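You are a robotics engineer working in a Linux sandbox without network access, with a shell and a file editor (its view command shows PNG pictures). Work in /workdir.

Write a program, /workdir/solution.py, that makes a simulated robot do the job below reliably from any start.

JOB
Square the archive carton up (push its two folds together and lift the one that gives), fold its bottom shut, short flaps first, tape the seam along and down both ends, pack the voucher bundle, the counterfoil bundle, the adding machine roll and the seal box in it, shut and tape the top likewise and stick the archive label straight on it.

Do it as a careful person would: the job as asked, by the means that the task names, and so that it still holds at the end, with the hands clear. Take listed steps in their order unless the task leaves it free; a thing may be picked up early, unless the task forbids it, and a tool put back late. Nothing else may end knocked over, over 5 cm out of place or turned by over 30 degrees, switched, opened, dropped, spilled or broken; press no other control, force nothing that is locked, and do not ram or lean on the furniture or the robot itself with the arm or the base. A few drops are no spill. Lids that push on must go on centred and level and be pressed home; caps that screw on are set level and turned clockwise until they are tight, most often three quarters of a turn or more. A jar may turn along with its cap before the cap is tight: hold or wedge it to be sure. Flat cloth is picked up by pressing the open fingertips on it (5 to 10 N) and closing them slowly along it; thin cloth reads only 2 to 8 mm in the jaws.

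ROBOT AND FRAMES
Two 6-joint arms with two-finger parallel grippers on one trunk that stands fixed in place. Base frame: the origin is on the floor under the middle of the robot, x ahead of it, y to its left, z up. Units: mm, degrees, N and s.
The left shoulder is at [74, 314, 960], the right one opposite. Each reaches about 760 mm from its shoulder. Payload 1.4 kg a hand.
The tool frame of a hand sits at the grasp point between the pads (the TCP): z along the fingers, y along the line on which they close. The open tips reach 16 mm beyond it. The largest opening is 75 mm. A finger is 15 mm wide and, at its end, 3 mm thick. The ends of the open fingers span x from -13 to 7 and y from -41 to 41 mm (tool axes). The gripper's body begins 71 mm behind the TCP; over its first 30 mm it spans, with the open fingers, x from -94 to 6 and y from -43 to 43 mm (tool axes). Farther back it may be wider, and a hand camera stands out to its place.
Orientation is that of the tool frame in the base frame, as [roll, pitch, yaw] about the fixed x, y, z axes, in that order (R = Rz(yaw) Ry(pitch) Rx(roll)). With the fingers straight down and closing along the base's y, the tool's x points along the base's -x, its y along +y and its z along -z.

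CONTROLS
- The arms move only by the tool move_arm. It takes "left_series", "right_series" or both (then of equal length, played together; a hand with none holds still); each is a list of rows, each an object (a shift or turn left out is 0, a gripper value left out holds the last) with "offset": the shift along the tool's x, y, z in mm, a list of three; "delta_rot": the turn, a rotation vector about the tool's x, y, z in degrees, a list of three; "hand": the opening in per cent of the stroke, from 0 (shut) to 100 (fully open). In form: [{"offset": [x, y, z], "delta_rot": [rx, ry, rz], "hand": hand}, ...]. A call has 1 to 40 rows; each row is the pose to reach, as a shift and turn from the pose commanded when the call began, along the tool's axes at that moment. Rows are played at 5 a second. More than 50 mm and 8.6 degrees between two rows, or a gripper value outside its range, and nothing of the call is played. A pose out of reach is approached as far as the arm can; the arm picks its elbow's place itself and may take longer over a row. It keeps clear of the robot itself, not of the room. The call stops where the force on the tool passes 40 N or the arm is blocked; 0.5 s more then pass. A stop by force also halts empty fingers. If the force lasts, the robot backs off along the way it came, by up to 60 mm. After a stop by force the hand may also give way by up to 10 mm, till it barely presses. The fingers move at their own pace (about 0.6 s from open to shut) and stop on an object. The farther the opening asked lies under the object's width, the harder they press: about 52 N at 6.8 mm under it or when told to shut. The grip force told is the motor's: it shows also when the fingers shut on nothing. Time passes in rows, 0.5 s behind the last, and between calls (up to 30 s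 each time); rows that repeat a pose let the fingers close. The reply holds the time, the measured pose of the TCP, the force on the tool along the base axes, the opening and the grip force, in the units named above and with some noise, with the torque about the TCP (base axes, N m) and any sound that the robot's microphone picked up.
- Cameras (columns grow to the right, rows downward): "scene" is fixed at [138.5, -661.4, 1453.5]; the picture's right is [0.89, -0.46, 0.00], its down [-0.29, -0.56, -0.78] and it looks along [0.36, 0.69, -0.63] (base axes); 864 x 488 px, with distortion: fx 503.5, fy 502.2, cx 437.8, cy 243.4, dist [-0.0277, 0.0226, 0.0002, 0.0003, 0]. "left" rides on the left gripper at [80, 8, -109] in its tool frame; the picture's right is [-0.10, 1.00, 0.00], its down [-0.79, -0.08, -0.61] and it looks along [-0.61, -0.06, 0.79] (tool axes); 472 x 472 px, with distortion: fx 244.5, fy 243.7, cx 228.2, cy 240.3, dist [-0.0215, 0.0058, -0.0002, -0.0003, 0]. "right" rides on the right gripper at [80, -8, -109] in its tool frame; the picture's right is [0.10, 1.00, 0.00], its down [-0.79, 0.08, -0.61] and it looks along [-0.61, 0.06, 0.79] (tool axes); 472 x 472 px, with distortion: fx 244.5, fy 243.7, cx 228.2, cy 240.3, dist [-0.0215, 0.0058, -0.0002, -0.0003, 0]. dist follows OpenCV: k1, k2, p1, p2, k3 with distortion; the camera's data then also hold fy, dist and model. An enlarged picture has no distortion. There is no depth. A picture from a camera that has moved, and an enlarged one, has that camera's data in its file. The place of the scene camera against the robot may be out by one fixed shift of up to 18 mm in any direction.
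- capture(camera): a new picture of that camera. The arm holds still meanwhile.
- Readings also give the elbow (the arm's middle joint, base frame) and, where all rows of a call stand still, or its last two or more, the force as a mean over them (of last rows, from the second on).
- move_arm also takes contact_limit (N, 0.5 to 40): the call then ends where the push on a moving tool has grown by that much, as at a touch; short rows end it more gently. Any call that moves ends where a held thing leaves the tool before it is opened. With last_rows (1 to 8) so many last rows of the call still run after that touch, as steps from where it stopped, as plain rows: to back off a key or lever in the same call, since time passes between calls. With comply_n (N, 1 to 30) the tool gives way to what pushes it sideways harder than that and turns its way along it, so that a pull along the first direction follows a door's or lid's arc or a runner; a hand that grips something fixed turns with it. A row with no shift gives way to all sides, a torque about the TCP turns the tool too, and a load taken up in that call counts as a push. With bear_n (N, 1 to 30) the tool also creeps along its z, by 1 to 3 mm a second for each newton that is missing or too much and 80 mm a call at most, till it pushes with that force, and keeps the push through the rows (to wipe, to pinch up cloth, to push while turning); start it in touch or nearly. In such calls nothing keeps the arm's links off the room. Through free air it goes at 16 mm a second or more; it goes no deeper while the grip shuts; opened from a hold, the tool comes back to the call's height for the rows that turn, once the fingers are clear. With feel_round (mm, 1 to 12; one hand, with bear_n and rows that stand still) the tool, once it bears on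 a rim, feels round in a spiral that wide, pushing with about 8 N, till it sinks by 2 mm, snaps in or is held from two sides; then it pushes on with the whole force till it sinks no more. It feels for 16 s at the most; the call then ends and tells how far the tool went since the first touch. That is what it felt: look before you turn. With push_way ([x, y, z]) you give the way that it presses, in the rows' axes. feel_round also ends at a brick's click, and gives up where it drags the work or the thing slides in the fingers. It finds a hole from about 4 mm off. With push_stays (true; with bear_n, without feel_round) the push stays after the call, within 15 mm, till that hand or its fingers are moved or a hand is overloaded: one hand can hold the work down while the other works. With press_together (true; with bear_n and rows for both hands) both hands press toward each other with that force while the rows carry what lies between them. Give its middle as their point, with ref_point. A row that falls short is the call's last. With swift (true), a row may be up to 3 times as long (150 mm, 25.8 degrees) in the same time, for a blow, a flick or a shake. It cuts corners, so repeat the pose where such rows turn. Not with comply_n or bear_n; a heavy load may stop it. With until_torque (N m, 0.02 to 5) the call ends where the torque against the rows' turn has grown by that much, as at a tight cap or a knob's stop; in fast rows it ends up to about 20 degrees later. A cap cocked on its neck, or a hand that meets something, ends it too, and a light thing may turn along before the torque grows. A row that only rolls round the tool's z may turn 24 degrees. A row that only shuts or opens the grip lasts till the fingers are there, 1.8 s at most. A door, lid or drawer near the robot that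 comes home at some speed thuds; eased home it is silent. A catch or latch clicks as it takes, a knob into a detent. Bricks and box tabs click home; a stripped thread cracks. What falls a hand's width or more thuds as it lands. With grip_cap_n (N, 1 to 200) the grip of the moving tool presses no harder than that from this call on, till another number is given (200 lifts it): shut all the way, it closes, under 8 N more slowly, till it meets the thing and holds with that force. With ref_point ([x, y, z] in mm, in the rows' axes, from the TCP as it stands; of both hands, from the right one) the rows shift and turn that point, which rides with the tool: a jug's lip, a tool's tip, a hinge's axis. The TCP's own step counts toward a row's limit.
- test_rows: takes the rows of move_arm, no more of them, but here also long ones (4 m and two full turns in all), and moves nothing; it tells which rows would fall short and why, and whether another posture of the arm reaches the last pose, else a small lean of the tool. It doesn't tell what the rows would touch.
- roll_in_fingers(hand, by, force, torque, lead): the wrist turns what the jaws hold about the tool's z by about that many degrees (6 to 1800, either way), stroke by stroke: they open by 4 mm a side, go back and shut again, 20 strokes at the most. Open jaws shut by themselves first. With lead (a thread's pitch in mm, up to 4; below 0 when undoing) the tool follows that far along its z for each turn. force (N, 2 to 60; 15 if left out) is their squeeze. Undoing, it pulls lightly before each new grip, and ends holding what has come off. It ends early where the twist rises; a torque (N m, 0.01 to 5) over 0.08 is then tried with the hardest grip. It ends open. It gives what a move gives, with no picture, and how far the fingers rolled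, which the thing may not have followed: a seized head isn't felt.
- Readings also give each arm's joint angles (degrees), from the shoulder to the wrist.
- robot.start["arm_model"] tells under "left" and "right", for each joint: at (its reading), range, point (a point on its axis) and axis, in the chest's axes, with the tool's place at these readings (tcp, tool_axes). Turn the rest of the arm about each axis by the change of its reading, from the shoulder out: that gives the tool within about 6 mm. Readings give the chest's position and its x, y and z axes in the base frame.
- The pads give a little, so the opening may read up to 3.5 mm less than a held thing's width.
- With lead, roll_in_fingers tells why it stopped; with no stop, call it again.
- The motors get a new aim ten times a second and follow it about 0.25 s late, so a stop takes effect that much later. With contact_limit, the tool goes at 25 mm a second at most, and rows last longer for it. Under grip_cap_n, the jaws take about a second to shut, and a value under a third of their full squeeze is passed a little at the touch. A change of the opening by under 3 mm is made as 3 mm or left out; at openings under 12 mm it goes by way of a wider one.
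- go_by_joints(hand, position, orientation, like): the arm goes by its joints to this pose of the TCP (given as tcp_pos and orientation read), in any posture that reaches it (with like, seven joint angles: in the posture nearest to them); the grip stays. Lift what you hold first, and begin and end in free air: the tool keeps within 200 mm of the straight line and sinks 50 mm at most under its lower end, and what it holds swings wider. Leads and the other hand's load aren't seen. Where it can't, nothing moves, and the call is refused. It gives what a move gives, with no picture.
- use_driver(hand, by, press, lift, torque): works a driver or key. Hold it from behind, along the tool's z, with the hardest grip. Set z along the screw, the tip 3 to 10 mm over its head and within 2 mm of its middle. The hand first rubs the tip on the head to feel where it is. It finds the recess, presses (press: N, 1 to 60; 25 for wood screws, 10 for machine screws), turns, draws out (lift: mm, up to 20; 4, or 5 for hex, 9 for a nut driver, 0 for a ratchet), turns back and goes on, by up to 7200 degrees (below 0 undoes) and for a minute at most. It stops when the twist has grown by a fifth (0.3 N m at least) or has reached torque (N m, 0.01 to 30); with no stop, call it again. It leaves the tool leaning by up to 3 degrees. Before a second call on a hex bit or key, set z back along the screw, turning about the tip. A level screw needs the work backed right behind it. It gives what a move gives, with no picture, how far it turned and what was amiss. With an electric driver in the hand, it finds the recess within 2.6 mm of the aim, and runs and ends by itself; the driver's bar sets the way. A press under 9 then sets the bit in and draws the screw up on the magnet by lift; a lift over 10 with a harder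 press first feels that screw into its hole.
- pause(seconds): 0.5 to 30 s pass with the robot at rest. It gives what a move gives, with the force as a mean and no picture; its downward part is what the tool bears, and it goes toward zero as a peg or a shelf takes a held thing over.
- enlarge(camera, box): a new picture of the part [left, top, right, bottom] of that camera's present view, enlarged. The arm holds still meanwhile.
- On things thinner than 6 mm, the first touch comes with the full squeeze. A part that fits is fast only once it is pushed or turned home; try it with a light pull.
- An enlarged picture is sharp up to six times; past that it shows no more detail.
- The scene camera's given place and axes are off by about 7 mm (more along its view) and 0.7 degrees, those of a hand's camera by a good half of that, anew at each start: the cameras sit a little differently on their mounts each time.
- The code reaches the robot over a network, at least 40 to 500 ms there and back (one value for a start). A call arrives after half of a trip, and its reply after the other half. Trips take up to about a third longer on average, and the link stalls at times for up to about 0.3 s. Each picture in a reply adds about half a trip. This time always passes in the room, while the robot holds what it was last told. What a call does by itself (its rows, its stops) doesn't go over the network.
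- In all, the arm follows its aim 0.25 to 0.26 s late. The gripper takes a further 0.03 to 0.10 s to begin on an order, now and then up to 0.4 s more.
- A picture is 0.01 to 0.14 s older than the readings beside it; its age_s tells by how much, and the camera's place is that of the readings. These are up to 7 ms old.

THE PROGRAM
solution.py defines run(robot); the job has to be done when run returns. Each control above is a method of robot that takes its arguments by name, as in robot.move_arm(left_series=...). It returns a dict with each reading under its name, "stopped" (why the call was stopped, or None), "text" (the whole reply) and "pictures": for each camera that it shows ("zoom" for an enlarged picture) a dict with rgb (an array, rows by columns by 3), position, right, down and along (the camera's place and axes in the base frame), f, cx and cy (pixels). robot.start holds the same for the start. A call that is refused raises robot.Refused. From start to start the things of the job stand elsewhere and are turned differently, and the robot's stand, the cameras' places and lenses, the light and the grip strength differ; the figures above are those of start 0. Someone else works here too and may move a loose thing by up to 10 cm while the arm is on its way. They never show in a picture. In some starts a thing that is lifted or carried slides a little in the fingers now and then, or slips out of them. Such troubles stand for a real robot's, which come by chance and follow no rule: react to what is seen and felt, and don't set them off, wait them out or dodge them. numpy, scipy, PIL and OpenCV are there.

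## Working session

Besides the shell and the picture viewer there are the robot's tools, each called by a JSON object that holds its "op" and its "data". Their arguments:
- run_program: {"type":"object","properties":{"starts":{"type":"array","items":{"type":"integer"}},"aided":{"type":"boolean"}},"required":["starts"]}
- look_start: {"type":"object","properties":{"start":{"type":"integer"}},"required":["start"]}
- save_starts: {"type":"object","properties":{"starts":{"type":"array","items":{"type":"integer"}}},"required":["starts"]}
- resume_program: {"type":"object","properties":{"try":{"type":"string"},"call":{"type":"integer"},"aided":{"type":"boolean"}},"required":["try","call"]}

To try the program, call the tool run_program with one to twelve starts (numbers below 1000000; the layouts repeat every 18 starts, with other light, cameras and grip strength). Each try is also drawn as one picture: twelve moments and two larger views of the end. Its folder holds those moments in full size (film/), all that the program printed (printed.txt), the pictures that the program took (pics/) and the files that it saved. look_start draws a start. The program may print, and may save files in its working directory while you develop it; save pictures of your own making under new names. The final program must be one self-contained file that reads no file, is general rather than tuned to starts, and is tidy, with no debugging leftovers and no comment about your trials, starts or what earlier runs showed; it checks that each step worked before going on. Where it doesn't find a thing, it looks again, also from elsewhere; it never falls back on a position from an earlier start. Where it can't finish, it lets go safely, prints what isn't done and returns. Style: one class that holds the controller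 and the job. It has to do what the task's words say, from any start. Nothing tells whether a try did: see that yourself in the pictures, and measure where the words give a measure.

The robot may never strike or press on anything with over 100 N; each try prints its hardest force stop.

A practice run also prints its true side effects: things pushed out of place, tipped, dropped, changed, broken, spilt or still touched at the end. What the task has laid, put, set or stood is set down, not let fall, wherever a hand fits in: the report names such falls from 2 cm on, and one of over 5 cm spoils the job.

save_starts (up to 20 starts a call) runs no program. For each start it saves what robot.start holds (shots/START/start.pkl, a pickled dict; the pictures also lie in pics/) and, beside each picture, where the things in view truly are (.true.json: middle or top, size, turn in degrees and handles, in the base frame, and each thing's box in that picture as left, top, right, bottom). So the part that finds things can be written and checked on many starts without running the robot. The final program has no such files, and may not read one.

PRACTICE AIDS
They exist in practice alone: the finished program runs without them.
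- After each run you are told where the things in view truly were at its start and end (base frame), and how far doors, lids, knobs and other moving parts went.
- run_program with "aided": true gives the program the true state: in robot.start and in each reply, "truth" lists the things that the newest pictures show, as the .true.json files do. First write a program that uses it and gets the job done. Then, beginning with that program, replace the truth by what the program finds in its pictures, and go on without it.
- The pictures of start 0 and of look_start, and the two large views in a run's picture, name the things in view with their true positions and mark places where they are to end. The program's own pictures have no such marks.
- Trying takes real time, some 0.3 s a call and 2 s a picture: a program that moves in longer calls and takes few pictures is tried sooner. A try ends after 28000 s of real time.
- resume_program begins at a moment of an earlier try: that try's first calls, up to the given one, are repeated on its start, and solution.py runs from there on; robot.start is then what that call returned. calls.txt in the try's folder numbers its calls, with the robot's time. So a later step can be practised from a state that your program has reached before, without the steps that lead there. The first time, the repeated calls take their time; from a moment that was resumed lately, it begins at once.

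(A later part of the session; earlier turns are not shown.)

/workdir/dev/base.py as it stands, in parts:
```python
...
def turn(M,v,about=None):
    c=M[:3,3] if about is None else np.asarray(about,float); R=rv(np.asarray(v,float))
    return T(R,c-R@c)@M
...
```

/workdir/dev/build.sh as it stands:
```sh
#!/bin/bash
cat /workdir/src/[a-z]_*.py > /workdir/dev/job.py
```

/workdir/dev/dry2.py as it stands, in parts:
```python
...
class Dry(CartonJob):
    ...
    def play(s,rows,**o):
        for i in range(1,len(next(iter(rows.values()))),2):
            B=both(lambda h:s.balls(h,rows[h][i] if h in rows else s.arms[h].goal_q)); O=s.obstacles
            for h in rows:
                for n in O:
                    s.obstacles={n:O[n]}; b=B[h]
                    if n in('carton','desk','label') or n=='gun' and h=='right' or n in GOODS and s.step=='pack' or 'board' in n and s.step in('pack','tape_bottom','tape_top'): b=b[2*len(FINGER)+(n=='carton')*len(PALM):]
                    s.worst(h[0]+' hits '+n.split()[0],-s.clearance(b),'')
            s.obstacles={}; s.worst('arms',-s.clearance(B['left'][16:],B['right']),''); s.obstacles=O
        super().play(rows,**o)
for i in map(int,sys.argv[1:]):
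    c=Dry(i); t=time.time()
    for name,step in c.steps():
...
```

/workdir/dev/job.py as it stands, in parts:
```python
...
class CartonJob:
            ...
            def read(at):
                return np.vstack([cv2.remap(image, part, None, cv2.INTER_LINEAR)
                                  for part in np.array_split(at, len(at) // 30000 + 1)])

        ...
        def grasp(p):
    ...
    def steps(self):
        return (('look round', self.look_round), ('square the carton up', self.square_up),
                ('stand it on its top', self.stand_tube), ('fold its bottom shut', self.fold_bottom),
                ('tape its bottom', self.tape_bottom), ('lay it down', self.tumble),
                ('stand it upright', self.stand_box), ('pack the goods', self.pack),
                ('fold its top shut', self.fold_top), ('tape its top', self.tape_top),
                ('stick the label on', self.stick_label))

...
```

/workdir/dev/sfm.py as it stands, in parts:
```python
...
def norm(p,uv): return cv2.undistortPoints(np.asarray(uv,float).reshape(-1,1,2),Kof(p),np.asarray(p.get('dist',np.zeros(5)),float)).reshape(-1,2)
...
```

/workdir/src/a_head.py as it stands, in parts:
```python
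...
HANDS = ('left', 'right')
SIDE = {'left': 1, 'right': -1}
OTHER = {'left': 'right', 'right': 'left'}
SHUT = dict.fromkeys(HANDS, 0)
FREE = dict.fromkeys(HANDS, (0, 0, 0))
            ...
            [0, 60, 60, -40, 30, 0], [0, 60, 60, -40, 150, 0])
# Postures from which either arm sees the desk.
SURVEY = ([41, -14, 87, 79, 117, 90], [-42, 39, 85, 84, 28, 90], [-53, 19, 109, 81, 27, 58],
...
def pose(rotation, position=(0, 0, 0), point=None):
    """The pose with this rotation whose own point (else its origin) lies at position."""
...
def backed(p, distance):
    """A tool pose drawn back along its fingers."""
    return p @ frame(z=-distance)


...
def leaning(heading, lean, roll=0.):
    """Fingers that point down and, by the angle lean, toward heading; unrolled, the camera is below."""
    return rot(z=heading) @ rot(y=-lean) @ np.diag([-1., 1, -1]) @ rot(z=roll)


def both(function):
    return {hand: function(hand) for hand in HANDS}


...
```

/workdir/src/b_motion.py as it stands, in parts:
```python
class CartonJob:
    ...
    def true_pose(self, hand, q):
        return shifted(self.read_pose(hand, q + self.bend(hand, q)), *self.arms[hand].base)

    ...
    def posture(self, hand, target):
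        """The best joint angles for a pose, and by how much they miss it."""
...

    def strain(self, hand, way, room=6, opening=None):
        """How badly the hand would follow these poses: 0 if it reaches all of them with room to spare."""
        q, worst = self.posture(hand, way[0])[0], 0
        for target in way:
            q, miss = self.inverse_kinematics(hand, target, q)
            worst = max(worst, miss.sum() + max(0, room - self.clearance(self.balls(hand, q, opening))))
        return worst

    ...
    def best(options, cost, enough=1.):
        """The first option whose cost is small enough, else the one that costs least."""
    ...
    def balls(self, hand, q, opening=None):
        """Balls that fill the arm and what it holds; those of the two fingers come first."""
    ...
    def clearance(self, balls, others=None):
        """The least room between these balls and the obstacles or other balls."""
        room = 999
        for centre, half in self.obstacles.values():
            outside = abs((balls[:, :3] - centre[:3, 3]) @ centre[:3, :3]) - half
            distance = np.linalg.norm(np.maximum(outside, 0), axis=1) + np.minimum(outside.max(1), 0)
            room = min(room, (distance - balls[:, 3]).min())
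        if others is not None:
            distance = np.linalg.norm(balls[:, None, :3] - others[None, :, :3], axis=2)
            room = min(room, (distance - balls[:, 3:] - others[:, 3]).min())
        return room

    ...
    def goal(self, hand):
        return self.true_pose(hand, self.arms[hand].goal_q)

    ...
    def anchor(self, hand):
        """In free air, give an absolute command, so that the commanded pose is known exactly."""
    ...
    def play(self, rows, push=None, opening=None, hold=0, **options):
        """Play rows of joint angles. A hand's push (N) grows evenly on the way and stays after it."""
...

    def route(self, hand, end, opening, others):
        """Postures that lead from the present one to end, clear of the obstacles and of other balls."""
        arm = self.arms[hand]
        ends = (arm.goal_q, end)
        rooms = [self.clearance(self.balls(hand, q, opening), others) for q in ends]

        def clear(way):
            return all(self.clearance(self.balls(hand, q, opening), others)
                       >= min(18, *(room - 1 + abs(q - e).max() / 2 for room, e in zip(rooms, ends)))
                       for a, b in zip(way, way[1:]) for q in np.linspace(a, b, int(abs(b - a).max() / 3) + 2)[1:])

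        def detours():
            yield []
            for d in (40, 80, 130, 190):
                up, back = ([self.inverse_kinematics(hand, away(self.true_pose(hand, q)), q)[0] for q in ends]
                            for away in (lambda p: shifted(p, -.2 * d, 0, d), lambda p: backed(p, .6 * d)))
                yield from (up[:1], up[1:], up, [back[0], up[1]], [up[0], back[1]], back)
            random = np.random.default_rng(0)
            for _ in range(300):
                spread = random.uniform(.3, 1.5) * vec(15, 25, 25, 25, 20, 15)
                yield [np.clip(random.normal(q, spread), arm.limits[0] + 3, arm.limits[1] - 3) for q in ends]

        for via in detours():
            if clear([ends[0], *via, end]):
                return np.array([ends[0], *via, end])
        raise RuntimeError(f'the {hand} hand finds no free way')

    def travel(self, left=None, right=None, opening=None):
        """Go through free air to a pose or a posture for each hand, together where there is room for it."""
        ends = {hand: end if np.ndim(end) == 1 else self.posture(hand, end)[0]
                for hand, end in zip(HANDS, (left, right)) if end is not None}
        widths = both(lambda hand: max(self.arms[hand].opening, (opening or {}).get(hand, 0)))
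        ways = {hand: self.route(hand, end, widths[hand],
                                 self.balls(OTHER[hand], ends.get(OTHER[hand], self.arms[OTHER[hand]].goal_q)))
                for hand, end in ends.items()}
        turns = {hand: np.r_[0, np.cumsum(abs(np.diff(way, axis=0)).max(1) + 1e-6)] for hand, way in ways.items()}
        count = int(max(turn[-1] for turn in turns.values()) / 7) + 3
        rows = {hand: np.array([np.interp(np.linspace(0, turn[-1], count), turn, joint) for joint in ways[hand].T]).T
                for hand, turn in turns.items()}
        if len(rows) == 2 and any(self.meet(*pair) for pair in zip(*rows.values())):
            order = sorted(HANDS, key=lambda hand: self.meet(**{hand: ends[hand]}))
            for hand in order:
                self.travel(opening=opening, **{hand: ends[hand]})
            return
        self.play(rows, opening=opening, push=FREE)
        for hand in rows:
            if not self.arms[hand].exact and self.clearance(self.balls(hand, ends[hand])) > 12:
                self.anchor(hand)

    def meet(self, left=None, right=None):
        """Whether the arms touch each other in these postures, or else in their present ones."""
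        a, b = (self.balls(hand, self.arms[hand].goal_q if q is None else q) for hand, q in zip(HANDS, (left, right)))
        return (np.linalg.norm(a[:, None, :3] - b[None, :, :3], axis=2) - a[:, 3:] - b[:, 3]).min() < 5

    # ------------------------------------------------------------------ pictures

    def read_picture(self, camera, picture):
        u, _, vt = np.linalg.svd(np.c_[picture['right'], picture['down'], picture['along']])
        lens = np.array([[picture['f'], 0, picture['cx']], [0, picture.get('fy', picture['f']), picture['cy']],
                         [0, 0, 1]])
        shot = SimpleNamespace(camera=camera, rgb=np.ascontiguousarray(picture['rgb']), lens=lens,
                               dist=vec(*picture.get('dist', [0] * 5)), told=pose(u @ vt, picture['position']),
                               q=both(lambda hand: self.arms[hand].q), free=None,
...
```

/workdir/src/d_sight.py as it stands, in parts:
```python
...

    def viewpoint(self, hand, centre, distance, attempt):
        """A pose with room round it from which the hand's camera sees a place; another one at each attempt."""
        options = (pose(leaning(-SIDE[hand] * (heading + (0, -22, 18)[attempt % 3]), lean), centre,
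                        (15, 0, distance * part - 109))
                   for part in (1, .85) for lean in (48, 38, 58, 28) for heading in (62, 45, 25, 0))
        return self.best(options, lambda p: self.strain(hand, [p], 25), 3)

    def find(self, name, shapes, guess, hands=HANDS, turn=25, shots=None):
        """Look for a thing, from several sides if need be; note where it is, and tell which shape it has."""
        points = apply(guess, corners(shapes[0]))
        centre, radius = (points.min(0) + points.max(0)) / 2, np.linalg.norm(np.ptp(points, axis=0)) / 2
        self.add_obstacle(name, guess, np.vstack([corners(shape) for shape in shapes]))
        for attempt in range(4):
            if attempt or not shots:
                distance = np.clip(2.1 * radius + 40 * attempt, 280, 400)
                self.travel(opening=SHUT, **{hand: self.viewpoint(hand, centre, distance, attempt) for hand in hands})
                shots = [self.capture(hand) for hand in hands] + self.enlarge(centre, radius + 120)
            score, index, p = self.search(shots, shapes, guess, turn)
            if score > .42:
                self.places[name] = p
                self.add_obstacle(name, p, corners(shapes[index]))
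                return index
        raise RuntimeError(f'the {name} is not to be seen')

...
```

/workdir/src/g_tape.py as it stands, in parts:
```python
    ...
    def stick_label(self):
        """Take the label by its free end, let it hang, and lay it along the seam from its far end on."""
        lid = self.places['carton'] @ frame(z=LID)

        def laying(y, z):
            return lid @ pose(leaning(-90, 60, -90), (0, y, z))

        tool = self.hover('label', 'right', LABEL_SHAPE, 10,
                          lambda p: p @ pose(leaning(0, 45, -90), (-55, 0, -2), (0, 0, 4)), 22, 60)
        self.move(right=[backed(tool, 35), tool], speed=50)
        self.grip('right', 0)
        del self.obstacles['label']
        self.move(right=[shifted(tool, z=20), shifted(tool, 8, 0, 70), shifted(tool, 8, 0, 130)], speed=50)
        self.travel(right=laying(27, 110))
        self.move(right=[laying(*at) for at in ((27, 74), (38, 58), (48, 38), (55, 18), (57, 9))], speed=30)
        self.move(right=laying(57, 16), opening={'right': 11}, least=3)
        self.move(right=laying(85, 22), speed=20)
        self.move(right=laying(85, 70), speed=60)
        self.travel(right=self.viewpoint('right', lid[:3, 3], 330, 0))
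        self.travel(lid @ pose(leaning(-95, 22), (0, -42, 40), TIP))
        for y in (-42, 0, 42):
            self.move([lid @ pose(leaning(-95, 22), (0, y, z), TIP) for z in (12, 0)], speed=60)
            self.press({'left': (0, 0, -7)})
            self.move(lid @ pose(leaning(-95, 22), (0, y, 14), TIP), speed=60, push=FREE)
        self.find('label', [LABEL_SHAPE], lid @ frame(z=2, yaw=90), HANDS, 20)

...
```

```bash
cd /workdir; cat dev/steps.py | head -220
```

```text
from base import *
SG={'left':1,'right':-1}
def square(c):
    def R(p,psi=0,t=2,o=.15,d=12):
        r=np.radians(psi); k=(-(2+d)*np.sin(r),(3+.29*d)*np.cos(r),14-d)
        return turn(tip(p,(o,0,-1),(-np.cos(r),-np.sin(r),0),k),(-t,0,0),p)
    def L(p,t=30,w=3): return turn(tip(p,(0.1,0,-1),(-1,0,0),(3,w,15)),(-t,0,0),p)
    def arc(a):
        r=np.radians(a); K=V(480,-116,753)+153*V(0,-np.cos(r),np.sin(r))+V(0,0,3)
        return R(K,np.interp(a,[35,70],[0,85]),np.interp(a,[14,60,85,110,150],[2,2,14,14,0]),.15+a/400,np.interp(a,[14,45,90,150],[11,16,20,20]))
    c.go(left=L((480,120,900)),right=R((480,-286,900)),hand={'left':0,'right':0})
    c.move(left=[L((480,120,770)),L((480,120,750))],right=[R((480,-286,780)),R((480,-286,762))])
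    c.move(left=L((480,107,750)),right=R((480,-272,762)),speed=25,push={'left':(0,-5,-1),'right':(0,5,0)},hold=3)
    c.move(right=R((480,-268,797)),speed=25)
    c.move(left=c.goal['left'],right=c.goal['right'],push={'left':(0,-26,-1),'right':(0,26,-2)},least=10)
    last=14
    for a,H,Vv in ((25,14,4),(40,9,4),(70,6,8),(88,3.5,14)):
        c.move(left=c.goal['left'],right=[arc(x) for x in np.linspace(last,a,4)[1:]],speed=70,push={'left':(0,-H*.6,-1),'right':(0,H,-Vv)}); last=a
    c.move(left=[L((480,125,760)),L((470,190,900))],push=False)
    c.go(left=tip((400,280,950),(.3,0,-1)))
    for a,H,Vv in ((100,1,13),(115,0,7),(132,0,6)):
        c.move(right=[arc(x) for x in np.linspace(last,a,4)[1:]],speed=70,push={'right':(0,H,-Vv)}); last=a
    c.status(a,'right'); c.angles(); c.call('pause',seconds=6)
    c.move(right=[arc(x) for x in (115,100)]+[shift(arc(90),(0,-30,30))],speed=80,push=False); c.angles('free')
def clamp(h,C,pitch,out=0,g=29,yaw=0,flip=0):
    R=rv([0,0,yaw]); n=R@V(0,-SG[h],0); f=np.radians(pitch); p=R@V(np.sin(f),0,-np.cos(f)); g=np.radians(g)
    return tip(V(*C)-n*(112+out),np.cos(g)*n+np.sin(g)*p,(np.sin(g)*n-np.cos(g)*p)*(1-2*flip),(-2,0,14) if flip else (7,0,14))
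def both(f): return {h:f(h) for h in SIDES}
def cen(c,d=(477,0)): return V(*c.truth.get('archive carton',{'centre':d})['centre'][:2],0)
def shortflap(h,C,a,zh,r=52,lean=30):
    s=SG[h]; a=np.radians(a); l=np.radians(lean); p=C+V(0,s*(111.5-r*np.sin(a)+3*np.cos(a)),zh+r*np.cos(a)+3*np.sin(a))
    return tip(p,(.2,-s*np.sin(l),-np.cos(l)),(0,s,0),(0,0,14))
def pinch(h,P,pitch,psi=15,yaw=0):
    """tool pinching a long flap at P; flap runs along y, pitch 90 = lying, 0 = upright"""
    s=SG[h]; f=np.radians(pitch); a=V(np.sin(f),0,-np.cos(f)); b=V(0,s,0); p=np.radians(psi); R=rv([0,0,yaw])
    return pose(P,R@(np.cos(p)*a-np.sin(p)*b),R@(np.sin(p)*a+np.cos(p)*b))
def room16(c):
    c.box('table',(725,0,700),(800,2000,100)); c.box('deck',(0,0,790),(300,1000,200)); c.box('feeder',(439,-400,799),(120,118,76))
    c.box('gun',(550,-490,790),(120,340,60)); c.box('leaflet',(690,0,850),(100,400,200))
    c.box('goods',(495,275,775),(240,150,50),-9)
def flap(C,n,half,zh,a,r,side=0):
    """point on a flap's outer face and its inward normal; n = outward wall normal"""
    a=np.radians(a); n=V(*n); out=n*np.cos(a)+V(0,0,np.sin(a)); up=V(0,0,np.cos(a))-n*np.sin(a)
    return C+n*half+V(0,0,zh)+up*r+out*2.5+side*V(-n[1],n[0],0),-out
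def hinge(a,k=.007,f=.09): return f+k*min(a,40)
def gunpose(C,psi,s,z,lam):
    return T(rv([0,0,psi]),C)@T(rv([-lam,0,0])@np.array([[0,0,-1],[0,-1,0],[-1,0,0.]]),(0,s,z))
def grasp(beta=0,u=-193): b=np.radians(beta); return pose((u,32,4),(np.sin(b),0,-np.cos(b)),(1,0,0))
def view(c,h,X,cam,spread=40,want=20):
    """reachable, clear tool pose whose camera stands near cam and sees X in the free half of its picture"""
    rng=np.random.default_rng(1); o='left' if h=='right' else 'right'; other=c.arm[o].balls(c.qg[o],c.open[o]); best=None
    for i in range(250):
        p=V(*cam)+rng.normal(0,spread,3); up=rng.normal(0,1,3)
        z=unit(X-p); x=unit(up-z*(up@z)); M=pose((0,0,0),z,x)@T(rv([0,rng.uniform(5,25),0]),np.zeros(3)); M[:3,3]=p-M[:3,:3]@V(80,0,-109)
        d=np.linalg.norm(p-V(*cam))
        if best and d>best[0]: continue
        q,e=c.arm[h].ik(M,it=15)
        if e<1 and c.arm[h].margin(q)>4 and c.clear(h,q,c.open[h],other)[0]>want: best=(d,M)
    return best[1]
def ori(az,lean,roll=0): return rv([0,0,az])@rv([0,-lean,0])@np.diag([-1.,1,-1])@rv([0,0,roll])
def tp(R,p,k=(0,0,14)): return T(R,np.asarray(p,float)-R@V(*k))
def frame(C,psi,z=0): return T(rv([0,0,psi]),(C[0],C[1],z))
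def boxat(c):
    t=c.truth['archive carton']; psi=t['yaw']+90; return V(*t['centre'][:2],0)+rv([0,0,psi])@V(76,0,0),psi
EDGES=np.vstack([np.linspace(V(*a)*(1,s,1),V(*b)*(1,s,1),40) for s in (1,-1) for a,b in (((7,3,15),(7,20,-60)),((-2,3,14),(-57,12,-40)))])
def touch(R,p,n,out=0):
    """shut fingers with the tip at p (z below the top edge), moved along n till they just touch the wall"""
    M=tp(R,p); P=at(M,EDGES); n=V(*n); return shift(M,n*(out-((P-p)@n)[P[:,2]<0].min()))
def swivel(c,C,p0,p1,top):
    if p1>p0: L={'left':lambda o:touch(ori(-75,36,-15),V(77,80,-28),(1,0,0),o),'right':lambda o:touch(ori(15,30,0),V(-77,-85,-28),(-1,0,0),o)}
    else: L={'left':lambda o:touch(ori(-60,28,-25),V(55,113,-28),(0,1,0),o),'right':lambda o:touch(ori(15,22,15),V(-55,-113,-28),(0,-1,0),o)}
    c.box('carton',frame(C,0,750+(top+48-750)/2)[:3,3],(156,230,top+48-750),p0)
    c.go(**both(lambda h:shift(frame(C,p0,top)@L[h](22),(0,0,60))),hand={'left':0,'right':0}); del c.boxes['carton']
    c.move(**both(lambda h:[frame(C,p0,top)@L[h](o) for o in (18,3)]),speed=100)
    c.move(**both(lambda h:[frame(C,p,top)@L[h](0) for p in np.linspace(p0,p1,7)]),speed=60); c.status('turned'); c.angles()
    c.move(**both(lambda h:[frame(C,p1,top)@L[h](20),shift(frame(C,p1,top)@L[h](30),(0,0,70))])); c.angles()
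G0=T(np.array([[0,1,0],[-1,0,0],[0,0,1.]]),V(510,-613,791))
def fetch(c,C,psi,top,G0=G0):
    K=frame(C,psi,top); S=lambda z,y=40:K@tp(ori(-90,48),(0,y,z),(4,0,14)); g=G0@grasp(); hgt=top-750
    c.box('carton',C+V(0,0,750+(hgt+48)/2),(156,230,hgt+48),psi)
    c.go(left=S(75),right=shift(g,(0,0,70)),hand={'left':80,'right':55}); del c.boxes['carton']
    c.move(right=g,speed=80); c.grip('right',0)
    c.move(left=S(32),speed=60,push={'left':(0,0,-3)})
    c.move(left=S(2),speed=40,push={'left':(0,0,-15)}); c.status('straddle','left'); c.angles()
    c.box('carton',C+V(0,0,750+hgt/2),(156,230,hgt),psi)
    GT=grasp(); a=c.arm['right']; a.weight=3.9; a.com=at(inv(GT),(-125,45,0)); a.point=at(inv(GT),(0,0,0))
    c.move(right=[shift(g,(0,0,40)),turn(shift(g,(-10,0,130)),(0,-25,0))],speed=100)
    del c.boxes['gun']; a.load=np.c_[at(inv(GT),[(0,0,-12),(0,0,12),(-12,24,0),(-105,57,0),(-240,32,0),(-280,32,0),(-50,20,0)]),[16,16,14,54,22,25,26]]
    c.go(right=gunpose(C,psi,-165,top-18,-8)@GT); c.status('there','right'); c.angles()
def roller(c,C,psi,top):
    K=frame(C,psi,top); R=K[:3,:3]; GT=grasp()
    def to(s,z,lam,F,n=None,look=0):
        n!=-1 and c.firm('right',None if n is None else R[:,n]); c.move(right=gunpose(C,psi,s,top+z,lam)@GT,speed=40,spin=20,push={'right':R@V(0,*F)},least=3)
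        M=inv(K)@c.pos['right']@inv(GT); b=boxat(c); c.log((s,z,lam),'roller',M[:3,3],'u',M[:3,0]*57.3,'box',(b[0]-C)[:2],b[1])
        if look: c.shot('left')
        return M[:3,3]
    return to
def lay(c,C,psi,top):
    to=roller(c,C,psi,top); K=frame(C,psi,top); R=K[:3,:3]; Y,Z=1,2; c.boxes.pop('carton',0)
    to(-140,-50,-8,(0,0)); to(-135,-50,-8,(0,0)); to(-124,-50,-8,(4,0))
    for z in (-33,-16,-2): to(-124,z,-8,(4,0),Y)
    to(-122,14,-4,(0.5,0),Y); to(-108,15.5,0,(1,-1)); to(-100,12.5,0,(1,-6))
    for s in (-70,-42,-14): to(s,12.5,0,(1,-6),Z)
    H=lambda z:K@tp(ori(-152,48,-75),(58,40,z))
    c.move(left=shift(c.goal['left'],R@V(20,20,30)),push={'left':(0,0,0)},hand={'left':0})
    c.move(left=H(25)); c.move(left=H(1),push={'left':(0,0,-15)},speed=50); c.status('hold','left')
    for s,lam in ((16,3),(46,8),(76,15),(106,22)): to(s,12.5,lam,(0.5,-6),Z)
    to(116,14,26,(0,0)); to(129,6,32,(0,0)); to(129,-6,38,(0,0)); to(125,-8,40,(-4,0),look=1)
def stow(c,C,psi,top,G0=G0):
    g=G0@grasp(); hgt=top-750; a=c.arm['right']
    c.move(left=[shift(c.goal['left'],(0,0,15)),shift(c.goal['left'],(0,40,70))],push={'left':(0,0,0)})
    c.box('carton',C+V(0,0,750+hgt/2),(156,230,hgt),psi); c.want['right']=np.zeros(6)
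    c.go(right=turn(shift(g,(-10,0,130)),(0,-25,0)))
    c.move(right=[shift(g,(0,0,40)),shift(g,(0,0,12))],speed=100); c.status('over','right')
    c.move(right=shift(g,(0,0,-1)),speed=30); a.weight=0; a.load=(); a.point=(0,0,12)
    c.move(right=g,least=3); c.status('laid','right'); c.grip('right',55)
    c.move(right=shift(g,(0,0,70))); c.box('gun',(550,-490,790),(120,340,60)); c.log(c.truth['red tape gun'])
def tumble(c,C,X=430):
    P=C+V(-58,0,880); p0=55; Z=lambda t:750+130*np.cos(np.radians(t))+134*np.sin(np.radians(t))
    def K(P,t,o=0):
        p=p0-t; g=min(24,np.degrees(np.arcsin(min(1,.22/np.cos(np.radians(p))))))
        return dict(left=clamp('left',P,p,o,g,0,1),right=clamp('right',P,55,o,23,0,1))
    c.box('carton',C+V(0,0,834),(156,230,168))
    c.go(**K(P,0,25),hand={'left':62,'right':0}); del c.boxes['carton']
    c.move(**K(P,0,1),speed=60)
    c.move(**K(P,0),push={'left':(0,-10,.5),'right':(0,10,.5)},least=4); c.status('clamped'); c.angles()
    for t,x,up in ((0,P[0],18),(20,P[0]+10,18),(45,X-25,18),(70,X,18),(84,X,12),(84,X,0),(86,X,-3)):
        c.move(**K(V(x,C[1],Z(t)+up),t),speed=70,spin=25); c.status(t); c.angles()
    c.move(**K(V(X,C[1],Z(90)),86),push=False,least=3); c.angles()
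    c.move(**K(V(X,C[1],Z(90)+8),80,20)); c.angles()
def upend(c,C,L,X,Y,yaw=0):
    """C centre of the lying walls; L pinch to far end; X,Y target centre"""
    h='left'; P=C+rv([0,0,yaw])@V(-105,55,908); hgt=156
    c.box('carton',C+V(L/2-113,0,750+hgt/2),(L+14,230,hgt),yaw)
    c.go(left=local(pinch(h,P,78,yaw=yaw),(0,0,-45)),hand={h:45}); del c.boxes['carton']
    c.move(left=pinch(h,P,78,yaw=yaw),speed=100); c.grip(h,0); c.status('pinched',h); c.angles()
    arc=lambda t,up=0:V(X-79+151*np.sin(np.radians(t))-L*np.cos(np.radians(t)),Y+55,750+L*np.sin(np.radians(t))+151*np.cos(np.radians(t))+up)
    for t,k in ((12,0),(30,.25),(50,.6),(70,1)):
        p=arc(t,22); p[:2]=P[:2]*(1-k)+arc(70)[:2]*k
        c.move(left=pinch(h,p,90-t,yaw=yaw*(1-k)),speed=80,spin=30); c.status(t,h); c.angles()
    c.move(left=pinch(h,arc(72,-2),18),speed=30); c.status('down',h); c.angles()
    c.grip(h,30); c.angles()
    c.move(left=[pinch(h,arc(t),18) for t in (78,84,90)],speed=40); c.status('flat',h); c.angles()
    c.move(left=[shift(c.goal[h],(-8,5,25)),shift(pinch(h,arc(90),30),(-20,20,70))]); c.angles()
def upright(c,h,p,az,k=(0,0,0)):
    a=c.arm[h]; out=np.degrees(np.arctan2(p[1]-a.pt[0][1],p[0]-a.pt[0][0]))
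    for pitch in range(0,40,2):
        R=rv([0,0,out])@rv([0,-pitch,0])@rv([0,0,az-out])@np.diag([1.,-1,-1]); M=tp(R,p,k)
        for q0 in ([0,40,90,0,90,80],[0,40,90,0,90,-80]):
            q,e=a.ik(M,q0)
            if e<1 and a.margin(q)>2 and a.ik(local(M,(0,0,-50)),q)[1]<1: return M,q,pitch
def pack(c,C,psi):
    h='left'; a=c.arm[h]; K=frame(C,psi)
    for name,x,floor,turnby in (('voucher bundle',26,757,0),('counterfoil bundle',-28,757,0),('adding machine roll',26,785,0),('seal box',-28,781,90)):
        t=c.truth[name]; size=V(*t['size']); P=V(*t['centre']); yaw=t['yaw']+turnby
        if turnby: size=size[[1,0,2]]
        p=P+V(0,0,size[2]/2-3); opts=[o for o in (upright(c,h,p,yaw+d) for d in (0,180)) if o]; G,q,pitch=max(opts,key=lambda o:a.margin(o[1])-o[2]*9+min(0,118-abs(o[1][5])-10))
        c.box('carton',C+V(0,0,834),(156,230,168),psi)
        c.go(left=local(G,(0,0,-60)),hand={h:min(100,(size[1]+18)/.75)})
        c.move(left=G,speed=80); c.grip(h,0,grip_cap_n=14); c.status(name,h)
        a.weight=1; corners=at(inv(G)@frame(P,yaw,P[2]),[size/2*(i,j,k) for i in (-1,1) for j in (-1,1) for k in (-1,1)]); a.load=np.c_[corners,[4]*8]
        c.move(left=local(G,(0,0,-60)),speed=100)
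        M,q,pitch=upright(c,h,at(K,(x,0,floor+size[2]+4)),psi+90)
        M=shift(M,(0,0,floor+2-at(M,corners)[:,2].min())); q=a.ik(M,q)[0]
        B=a.balls(q,size[1]+8); B=B[B[:,2]-B[:,3]<920]; Q=at(inv(K),B[:,:3]); lo,hi=(Q-B[:,3:]).min(0),(Q+B[:,3:]).max(0)
        M=shift(M,K[:3,1]*-(lo[1]+hi[1])/2); c.log('pitch',pitch,'extent',lo,hi)
        ups=[]
        for z in (50,100,150,190):
            ups.append(upright(c,h,M[:3,3]+V(0,0,z),psi+90)[0])
        c.go(left=ups[-1]); del c.boxes['carton']
        c.move(left=ups[-2::-1]+[shift(M,(0,0,10))],speed=120); c.move(left=M,speed=40); c.status('in',h); c.angles()
        c.grip(h,(c.open[h]+9)/.75); a.weight=0; a.load=()
        c.move(left=[shift(M,(0,0,25))]+ups[:3],speed=150); c.log(c.truth[name]['centre'],c.truth[name]['yaw'],c.truth[name]['tilt']); c.angles()
def plough(h,C,zh,a,y=0):
    N={'left':-1,'right':1}
    b=np.radians(min(a,50)); k=max(0,a-50)/40; p=V(76*np.sin(b),76*np.cos(b))-(V(26,15) if h=='left' else V(22,18)); p=p+(V(52,2)-p)*k
    P=C+V(N[h]*(76-p[0]),y+SG[h]*(2-11*(1-k)),zh+p[1]); M=pinch('right',V(0,0,0),35,50)
    return tip(P,(0,-.766,-.643),(-1,0,0),(0,0,14)) if h=='left' else tip(P,M[:3,2],M[:3,0],(0,0,14))
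def ploughF(h,a): return V(SG[h]*np.interp(a,[0,20,50,90],[2,3,3,0]),0,-np.interp(a,[0,20,50,90],[2,3.5,4,8]))
def topfold(c,C,zh=839):
    def S(h,a):
        p,n=flap(C+V(-25*(h=='left')*min(1,a/60),0,0),(0,SG[h],0),111.5,zh,a,58)
        return tp(ori(-76,38) if h=='left' else ori(103,45,180),p)
    F=lambda h,a:flap(C,(0,SG[h],0),111.5,zh,a,58)[1]*hinge(a)/.058
    c.box('carton',C+V(0,0,834),(156,230,168))
    c.go(**both(lambda h:shift(S(h,0),(0,SG[h]*30,0))),hand={'left':0,'right':0}); del c.boxes['carton']
    c.move(**both(lambda h:S(h,0)),speed=60); last=0
    for a in (20,45,70,92):
        c.move(**both(lambda h:[S(h,x) for x in np.linspace(last,a,4)[1:]]),speed=50,push=both(lambda h:F(h,a))); last=a; c.angles(a)
    c.status(); c.move(left=S('left',97),right=shift(S('right',90),(0,50,0)),speed=50,push={'right':(0,1,-3)}); c.angles()
    c.move(right=shift(S('right',90),(0,104,-1)),speed=50,push={'right':(0,1,-4)}); c.status('bar'); c.angles()
    c.move(left=[S('left',70),shift(S('left',45),(0,30,40)),shift(S('left',45),(-30,70,70))],right=shift(S('right',90),(0,104,-2)),push={'left':(0,0,0),'right':(0,0,-6)}); c.status('alone','right'); c.angles()
    c.zoom(C+V(0,0,850),230,'bar')
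    L=lambda a,y=45:plough('left',C,zh+4,a,y)
    c.move(left=shift(L(0),(-10,0,22))); c.move(left=L(0),speed=60)
    for a in (15,35):
        c.move(left=L(a),speed=50,push={'left':ploughF('left',a)}); c.status(a,'left'); c.angles()
    c.zoom(C+V(0,0,850),230,'near')
    g=c.goal['right']; c.move(right=[shift(g,(5,-20,25)),shift(g,(10,-90,100))],push={'right':(0,0,0)},speed=100); c.angles('out')
    for a,y in ((55,30),(75,15),(90,0)):
        c.move(left=L(a,y),speed=50,push={'left':ploughF('left',a)*(1+(a==90)*.6)}); c.status(a,'left'); c.angles()
    R=lambda a:plough('right',C,zh+4,a)
    c.box('carton',C+V(0,0,834),(156,230,168)); c.go(right=shift(R(0),(10,0,22))); del c.boxes['carton']; c.move(right=R(0),speed=60)
    for a in (15,32,50,70,90):
        c.move(right=R(a),speed=50,push={'right':ploughF('right',a)}); c.status(a,'right'); c.angles()
    c.move(**both(lambda h:[plough(h,C,zh+4,x) for x in (70,50,35)]+[shift(plough(h,C,zh+4,35),(0,SG[h]*60,40))]),speed=100,push=False); c.angles('free')
    c.zoom(C+V(0,0,850),230,'free')
def pack(c,C,psi):
    h='left'; a=c.arm[h]; K=frame(C,psi)
    for name,x,y,off,lean,floor,turnby in (('voucher bundle',33,5,10,10,757,0),('counterfoil bundle',-25,5,10,-6,757,0),('adding machine roll',31,12,0,8,785,0),('seal box',-25,8,0,-5,781,90)):
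        t=c.truth[name]; size=V(*t['size']); P=V(*t['centre']); yaw=t['yaw']+turnby
        if turnby: size=size[[1,0,2]]
        opts=[o for o in (upright(c,h,P+V(0,0,size[2]/2-3)-rv([0,0,yaw+d])@V(off,0,0),yaw+d) for d in (0,180)) if o]; G,q,pitch=max(opts,key=lambda o:a.margin(o[1])-o[2]*9+min(0,118-abs(o[1][5])-10))
        c.box('carton',C+V(0,0,834),(156,230,168),psi)
        c.go(left=local(G,(0,0,-60)),hand={h:min(100,(size[1]+18)/.75)})
        c.move(left=G,speed=80); c.grip(h,0,grip_cap_n=14); c.status(name,h)
        a.weight=1; c.move(left=local(G,(0,0,-60)),speed=100)
        low=size[2]-3+size[1]/2*np.sin(np.radians(abs(lean)))
        M=lambda up:tilted(c,h,K@T(rv([0,-lean,0])@rv([0,0,90])@np.diag([1.,-1,-1]),V(x-min(up,80)*np.tan(np.radians(lean)),y,floor+low+up)),1)
        c.go(left=M(190+757-floor)); del c.boxes['carton']
```

```bash
mkdir -p /tmp/dry; cd /tmp/dry; nproc; cat > /tmp/dbg1.py <<'E'
import sys; sys.argv=['x']
sys.path.insert(0,'/workdir/dev')
exec(open('/workdir/dev/dry2.py').read())
class D(Dry):
    def route(s,hand,end,opening,others):
        try: return super().route(hand,end,opening,others)
        except RuntimeError:
            for nm,q in(('start',s.arms[hand].goal_q),('end',end)):
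                O=s.obstacles; b=s.balls(hand,q,opening); out={}
                for n in O: s.obstacles={n:O[n]}; out[n]=round(s.clearance(b))
                s.obstacles={}; out['other']=round(s.clearance(b,others)); s.obstacles=O
                print(nm,q,s.true_pose(hand,q)[:3,3],out)
            print('other',s.goal(OTHER[hand])[:3,3]); raise
    def hover(s,name,hand,shape,turn,grasp,opening,height=65):
        t=backed(grasp(s.places[name]),height); print(name,t[:3,3],s.posture(hand,t))
        return super().hover(name,hand,shape,turn,grasp,opening,height)
c=D(16)
for name,step in c.steps():
    c.step=step.__name__
    try: step()
    except RuntimeError as e: print('FAIL',name,e)
E
OMP_NUM_THREADS=1 python3 /tmp/dbg1.py
```

```text
2
gun [ 542. -420.  870.] (array([ -9. ,  54.8,  49.4,  75.8,  90. , -99. ]), array([0., 0.]))
start [ 57.7 -12.3 123.1  26.1 113.7  23.3] [286.7  36.6 989. ] {'deck': 22, 'leaflet': 413, 'desk': 226, 'label': 405, 'feeder': 391, 'tape board': 391, 'tape sign': 506, 'voucher bundle': 264, 'counterfoil bundle': 356, 'adding machine roll': 337, 'seal box': 282, 'goods board': 268, 'gun': 437, 'carton': 82, 'other': -33}
end [ 65.7  19.1 159.6 -76.1 124.5 -76.7] [322.9  32.5 915.1] {'deck': 22, 'leaflet': 347, 'desk': 136, 'label': 375, 'feeder': 363, 'tape board': 346, 'tape sign': 457, 'voucher bundle': 160, 'counterfoil bundle': 308, 'adding machine roll': 250, 'seal box': 211, 'goods board': 167, 'gun': 400, 'carton': 12, 'other': 25}
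other [309.3 -30.  955.4]
FAIL stand it upright the left hand finds no free way
voucher bundle [395.6 291.9 852. ] (array([ -5.9,  21.9, 108.4,  49.7,  90. ,  75.1]), array([0., 0.]))
counterfoil bundle [588.4 241.1 848. ] (array([ 11.2,  72.9,  19.4,  85. ,  90.1, -88.3]), array([0.2, 2.8]))
adding machine roll [499. 310. 862.] (array([-7. , 41.8, 74.5, 63.7, 90. , 83. ]), array([0., 0.]))
seal box [485. 223. 854.] (array([10.2, 51.1, 59.8, 69.1, 90. ,  1.2]), array([0., 0.]))
gun [ 542. -420.  870.] (array([ -9. ,  54.8,  49.4,  75.8,  90. , -99. ]), array([0., 0.]))
label [ 312.7 -400.   883.3] (array([ -22.6,  -32.4,  166.6,    3.1,   74.3, -106.4]), array([0., 0.]))
FAIL stick the label on the label does not stay in its place
```

```bash
cd /workdir; python3 - <<'E'
import re
p='src/b_motion.py'; s=open(p).read()
old=s[s.index("    def travel(self"):s.index("    def meet(self")]
new='''    def travel(self, left=None, right=None, opening=None):
        """Go through free air to a pose or a posture for each hand; an idle hand makes room."""
        ends = {hand: end if np.ndim(end) == 1 else self.posture(hand, end)[0]
                for hand, end in zip(HANDS, (left, right)) if end is not None}
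        for hand, arm in self.arms.items():
            if hand not in ends and not (arm.push.any() or len(arm.load)) and abs(arm.goal_q - PARKED).max() > 10:
                ends[hand] = PARKED
        widths = both(lambda hand: max(self.arms[hand].opening, (opening or {}).get(hand, 0)))
        now = both(lambda hand: self.arms[hand].goal_q)

        def together(hands, postures, others):
            ways = {hand: self.route(hand, postures[hand], ends[hand], widths[hand],
                                     others and self.balls(OTHER[hand], postures[OTHER[hand]])) for hand in hands}
            turns = {hand: np.r_[0, np.cumsum(abs(np.diff(ways[hand], axis=0)).max(1) + 1e-6)] for hand in hands}
            count = int(max(turn[-1] for turn in turns.values()) / 7) + 3
            return {hand: np.array([np.interp(np.linspace(0, turn[-1], count), turn, joint)
                                    for joint in ways[hand].T]).T for hand, turn in turns.items()}

        legs = [together(ends, now, len(ends) == 1 or None)]
        if len(ends) == 2:
            rooms = [self.room_between(*pair) for pair in zip(*map(legs[0].get, HANDS))]
            if min(rooms) < min(15, rooms[0] - 2, rooms[-1] - 2):
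                first = max(HANDS, key=lambda hand: self.room_between(**{**now, hand: ends[hand]}))
                legs = [together([first], now, True), together([OTHER[first]], {**now, first: ends[first]}, True)]
        for rows in legs:
            self.play(rows, opening=opening, push=FREE)
        for hand in ends:
            if not self.arms[hand].exact and self.clearance(self.balls(hand, ends[hand])) > 12:
                self.anchor(hand)

    def room_between(self, left, right):
        a, b = self.balls('left', left), self.balls('right', right)
        return (cdist(a[:, :3], b[:, :3]) - a[:, 3:] - b[:, 3]).min()

'''
s=s.replace(old,new)
old=s[s.index("    def meet(self"):s.index("    # ------------------------------------------------------------------ pictures")]
s=s.replace(old,'')
s=s.replace('''    def route(self, hand, end, opening, others):
        """Postures that lead from the present one to end, clear of the obstacles and of other balls."""
        arm = self.arms[hand]
        ends = (arm.goal_q, end)
''','''    def route(self, hand, start, end, opening, others):
        """Postures that lead from start to end, clear of the obstacles and of other balls."""
        arm, ends = self.arms[hand], (start, end)
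''')
s=s.replace('''            if clear([ends[0], *via, end]):
                return np.array([ends[0], *via, end])''','''            if clear([start, *via, end]):
                return np.array([start, *via, end])''')
s=s.replace('''    def strain(self, hand, way, room=6, opening=None):''','''    def strain(self, hand, way, room=6, opening=None, others=None):''')
s=s.replace("self.clearance(self.balls(hand, q, opening))))\n        return worst","self.clearance(self.balls(hand, q, opening), others)))\n        return worst")
s=s.replace('''            distance = np.linalg.norm(balls[:, None, :3] - others[None, :, :3], axis=2)
            room = min(room, (distance - balls[:, 3:] - others[:, 3]).min())''','''            room = min(room, (cdist(balls[:, :3], others[:, :3]) - balls[:, 3:] - others[:, 3]).min())''')
open(p,'w').write(s)
p='src/a_head.py'; s=open(p).read()
s=s.replace("# Postures from which either arm","PARKED = np.array([-15., 10, 100, 65, 90, 0])\n# Postures from which either arm")
open(p,'w').write(s)
p='src/d_sight.py'; s=open(p).read()
old=s[s.index("    def viewpoint("):s.index("    def find(")]
new='''    def viewpoints(self, hands, centre, distance, attempt):
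        """Postures with room round them from which the hands' cameras see a place; others at each attempt."""
        postures, others = {}, None
        for hand in hands:
            options = (pose(leaning(-SIDE[hand] * (heading + (0, -22, 18)[attempt % 3]), lean), centre,
                            (15, 0, distance * part - 109))
                       for part in (1, .85, 1.15) for lean in (48, 38, 58, 28) for heading in (62, 45, 25, 80, 0))
            view = self.best(options, lambda p: self.strain(hand, [p], 25, 0, others), 3)
            postures[hand] = self.posture(hand, view)[0]
            others = self.balls(hand, postures[hand], 0)
        return postures

'''
s=s.replace(old,new)
s=s.replace("self.travel(opening=SHUT, **{hand: self.viewpoint(hand, centre, distance, attempt) for hand in hands})","self.travel(opening=SHUT, **self.viewpoints(hands, centre, distance, attempt))")
open(p,'w').write(s)
p='src/g_tape.py'; s=open(p).read()
s=s.replace("        self.travel(right=self.viewpoint('right', lid[:3, 3], 330, 0))\n","")
open(p,'w').write(s)
p='dev/dry2.py'; s=open(p).read()
s=s.replace("        super().play(rows,**o)\n","        super().play(rows,**o)\n        for h in rows: s.robot.q[h]=s.arms[h].q=s.arms[h].goal_q.copy()\n")
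open(p,'w').write(s)
E
grep -n "others and" src/b_motion.py; bash dev/build.sh; cd /tmp/dry; (OMP_NUM_THREADS=1 python3 /workdir/dev/dry2.py 0 1 2 3 4 5 6 7 8 > a.txt 2>&1 & OMP_NUM_THREADS=1 python3 /workdir/dev/dry2.py 9 10 11 12 13 14 15 16 17 > b.txt 2>&1; wait); cat a.txt b.txt
```

```text
312:                                     others and self.balls(OTHER[hand], postures[OTHER[hand]])) for hand in hands}
0 t 595 cpu 12 flat [475.  16.] work [440. -30.] push_folds r hits feeder -1 | push_folds r hits tape 2 | lay_tape r hits carton 18 | put_gun_back r hits desk 14 | put_gun_back r hits tape 26 | pack_good turn l 13 | pack_good l hits desk 3 | pack_good l hits goods 3 | pack_good l hits carton 85
1 t 589 cpu 12 flat [480. -68.] work [440. -46.] push_folds r hits feeder 6 | push_folds r hits tape 7 | lay_tape r hits carton 18 | put_gun_back r hits desk 14 | put_gun_back r hits tape 26 | pack_good turn l 15 | pack_good l hits desk 4 | pack_good l hits goods 3 | pack_good l hits carton 85 | stick_label turn r 5
2 t 585 cpu 13 flat [480. -13.] work [466. -30.] push_folds r hits feeder 1 | push_folds r hits tape 2 | upend turn r 5 | lay_tape r hits carton 18 | put_gun_back r hits desk 14 | put_gun_back r hits tape 26 | pack_good turn l 16 | pack_good l hits desk 5 | pack_good l hits goods 3 | pack_good l hits carton 85
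3 t 612 cpu 25 flat [459.  68.] work [440. -30.] push_folds r hits tape 1 | lay_tape r hits carton 18 | put_gun_back r hits desk 14 | put_gun_back r hits tape 26 | pack_good turn l 13 | pack_good l hits desk 3 | pack_good l hits goods 3 | pack_good l hits carton 85 | stick_label turn r 5
4 t 594 cpu 14 flat [440. 133.] work [487. -11.] push_folds r hits feeder 1 | push_folds r hits tape 2 | push_folds turn l 6 | push_folds turn r 6 | lay_tape r hits carton 18 | put_gun_back r hits desk 14 | put_gun_back r hits tape 26 | put_gun_back turn r 5 | pack_good turn l 17 | pack_good l hits desk 5 | pack_good l hits goods 3 | pack_good l hits carton 86
5 t 600 cpu 27 flat [480. -35.] work [440. -30.] push_folds r hits feeder -0 | push_folds r hits tape 2 | lay_tape r hits carton 18 | put_gun_back r hits desk 14 | put_gun_back r hits tape 26 | pack_good turn l 13 | pack_good l hits desk 3 | pack_good l hits goods 4 | pack_good l hits carton 85
6 t 602 cpu 26 flat [455.  83.] work [440. -30.] push_folds r hits feeder 1 | push_folds r hits tape 2 | lay_tape r hits carton 18 | put_gun_back r hits desk 14 | put_gun_back r hits tape 26 | pack_good turn l 13 | pack_good l hits desk 3 | pack_good l hits goods 3 | pack_good l hits carton 85
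7 t 600 cpu 26 flat [474.  19.] work [440. -30.] push_folds r hits feeder 3 | push_folds r hits tape 4 | lay_tape r hits carton 18 | put_gun_back r hits desk 14 | put_gun_back r hits tape 26 | pack_good turn l 13 | pack_good l hits desk 3 | pack_good l hits goods 3 | pack_good l hits carton 85
  FAIL stick the label on the label does not stay in its place [('stick_label', 1314), ('hover', 1164)]
8 t 562 cpu 27 flat [ 480. -104.] work [440. -57.] push_folds r hits tape -2 | lay_tape r hits carton 18 | put_gun_back r hits desk 14 | put_gun_back r hits tape 26 | pack_good turn l 16 | pack_good l hits desk 5 | pack_good l hits goods 3 | pack_good l hits carton 85
9 t 588 cpu 25 flat [470.  33.] work [440. -30.] push_folds r hits feeder 1 | push_folds r hits tape 2 | lay_tape r hits carton 18 | put_gun_back r hits desk 14 | put_gun_back r hits tape 26 | pack_good turn l 13 | pack_good l hits desk 3 | pack_good l hits goods 3 | pack_good l hits carton 85
10 t 596 cpu 26 flat [479.   3.] work [440. -30.] lay_tape r hits carton 18 | put_gun_back r hits desk 14 | put_gun_back r hits tape 26 | pack_good turn l 13 | pack_good l hits desk 3 | pack_good l hits goods 3 | pack_good l hits carton 85
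11 t 611 cpu 26 flat [478.   8.] work [440. -30.] push_folds r hits feeder 1 | push_folds r hits tape 2 | lay_tape r hits carton 18 | put_gun_back r hits desk 14 | put_gun_back r hits tape 26 | pack_good turn l 13 | pack_good l hits desk 3 | pack_good l hits goods 3 | pack_good l hits carton 85
12 t 584 cpu 25 flat [480. -17.] work [440. -30.] push_folds l hits seal -1 | lay_tape r hits carton 18 | put_gun_back r hits desk 14 | put_gun_back r hits tape 26 | pack_good turn l 13 | pack_good l hits desk 3 | pack_good l hits goods 3 | pack_good l hits carton 85
  FAIL stick the label on the label does not stay in its place [('stick_label', 1314), ('hover', 1164)]
13 t 542 cpu 11 flat [480. -84.] work [440. -40.] lay_tape r hits carton 18 | put_gun_back r hits desk 14 | put_gun_back r hits tape 26 | pack_good turn l 14 | pack_good l hits desk 4 | pack_good l hits goods 3 | pack_good l hits carton 85
  FAIL stick the label on the label does not stay in its place [('stick_label', 1314), ('hover', 1164)]
14 t 554 cpu 26 flat [479. -59.] work [440. -43.] push_folds r hits tape 2 | lay_tape r hits carton 18 | put_gun_back r hits desk 14 | put_gun_back r hits tape 26 | pack_good turn l 15 | pack_good l hits desk 4 | pack_good l hits goods 3 | pack_good l hits carton 85
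15 t 605 cpu 27 flat [453.  91.] work [467. -30.] push_folds r hits feeder 1 | push_folds r hits tape 2 | lay_tape r hits carton 18 | put_gun_back r hits desk 14 | put_gun_back r hits tape 26 | pack_good turn l 17 | pack_good l hits desk 5 | pack_good l hits goods 3 | pack_good l hits carton 85
16 t 589 cpu 25 flat [480. -13.] work [440. -30.] lay_tape r hits carton 18 | put_gun_back r hits desk 14 | put_gun_back r hits tape 26 | pack_good turn l 13 | pack_good l hits desk 3 | pack_good l hits goods 3 | pack_good l hits carton 85
17 t 601 cpu 26 flat [447. 110.] work [440. -30.] push_folds turn l 4 | lay_tape r hits carton 18 | put_gun_back r hits desk 14 | put_gun_back r hits tape 26 | pack_good turn l 13 | pack_good l hits desk 3 | pack_good l hits goods 3 | pack_good l hits carton 85
```

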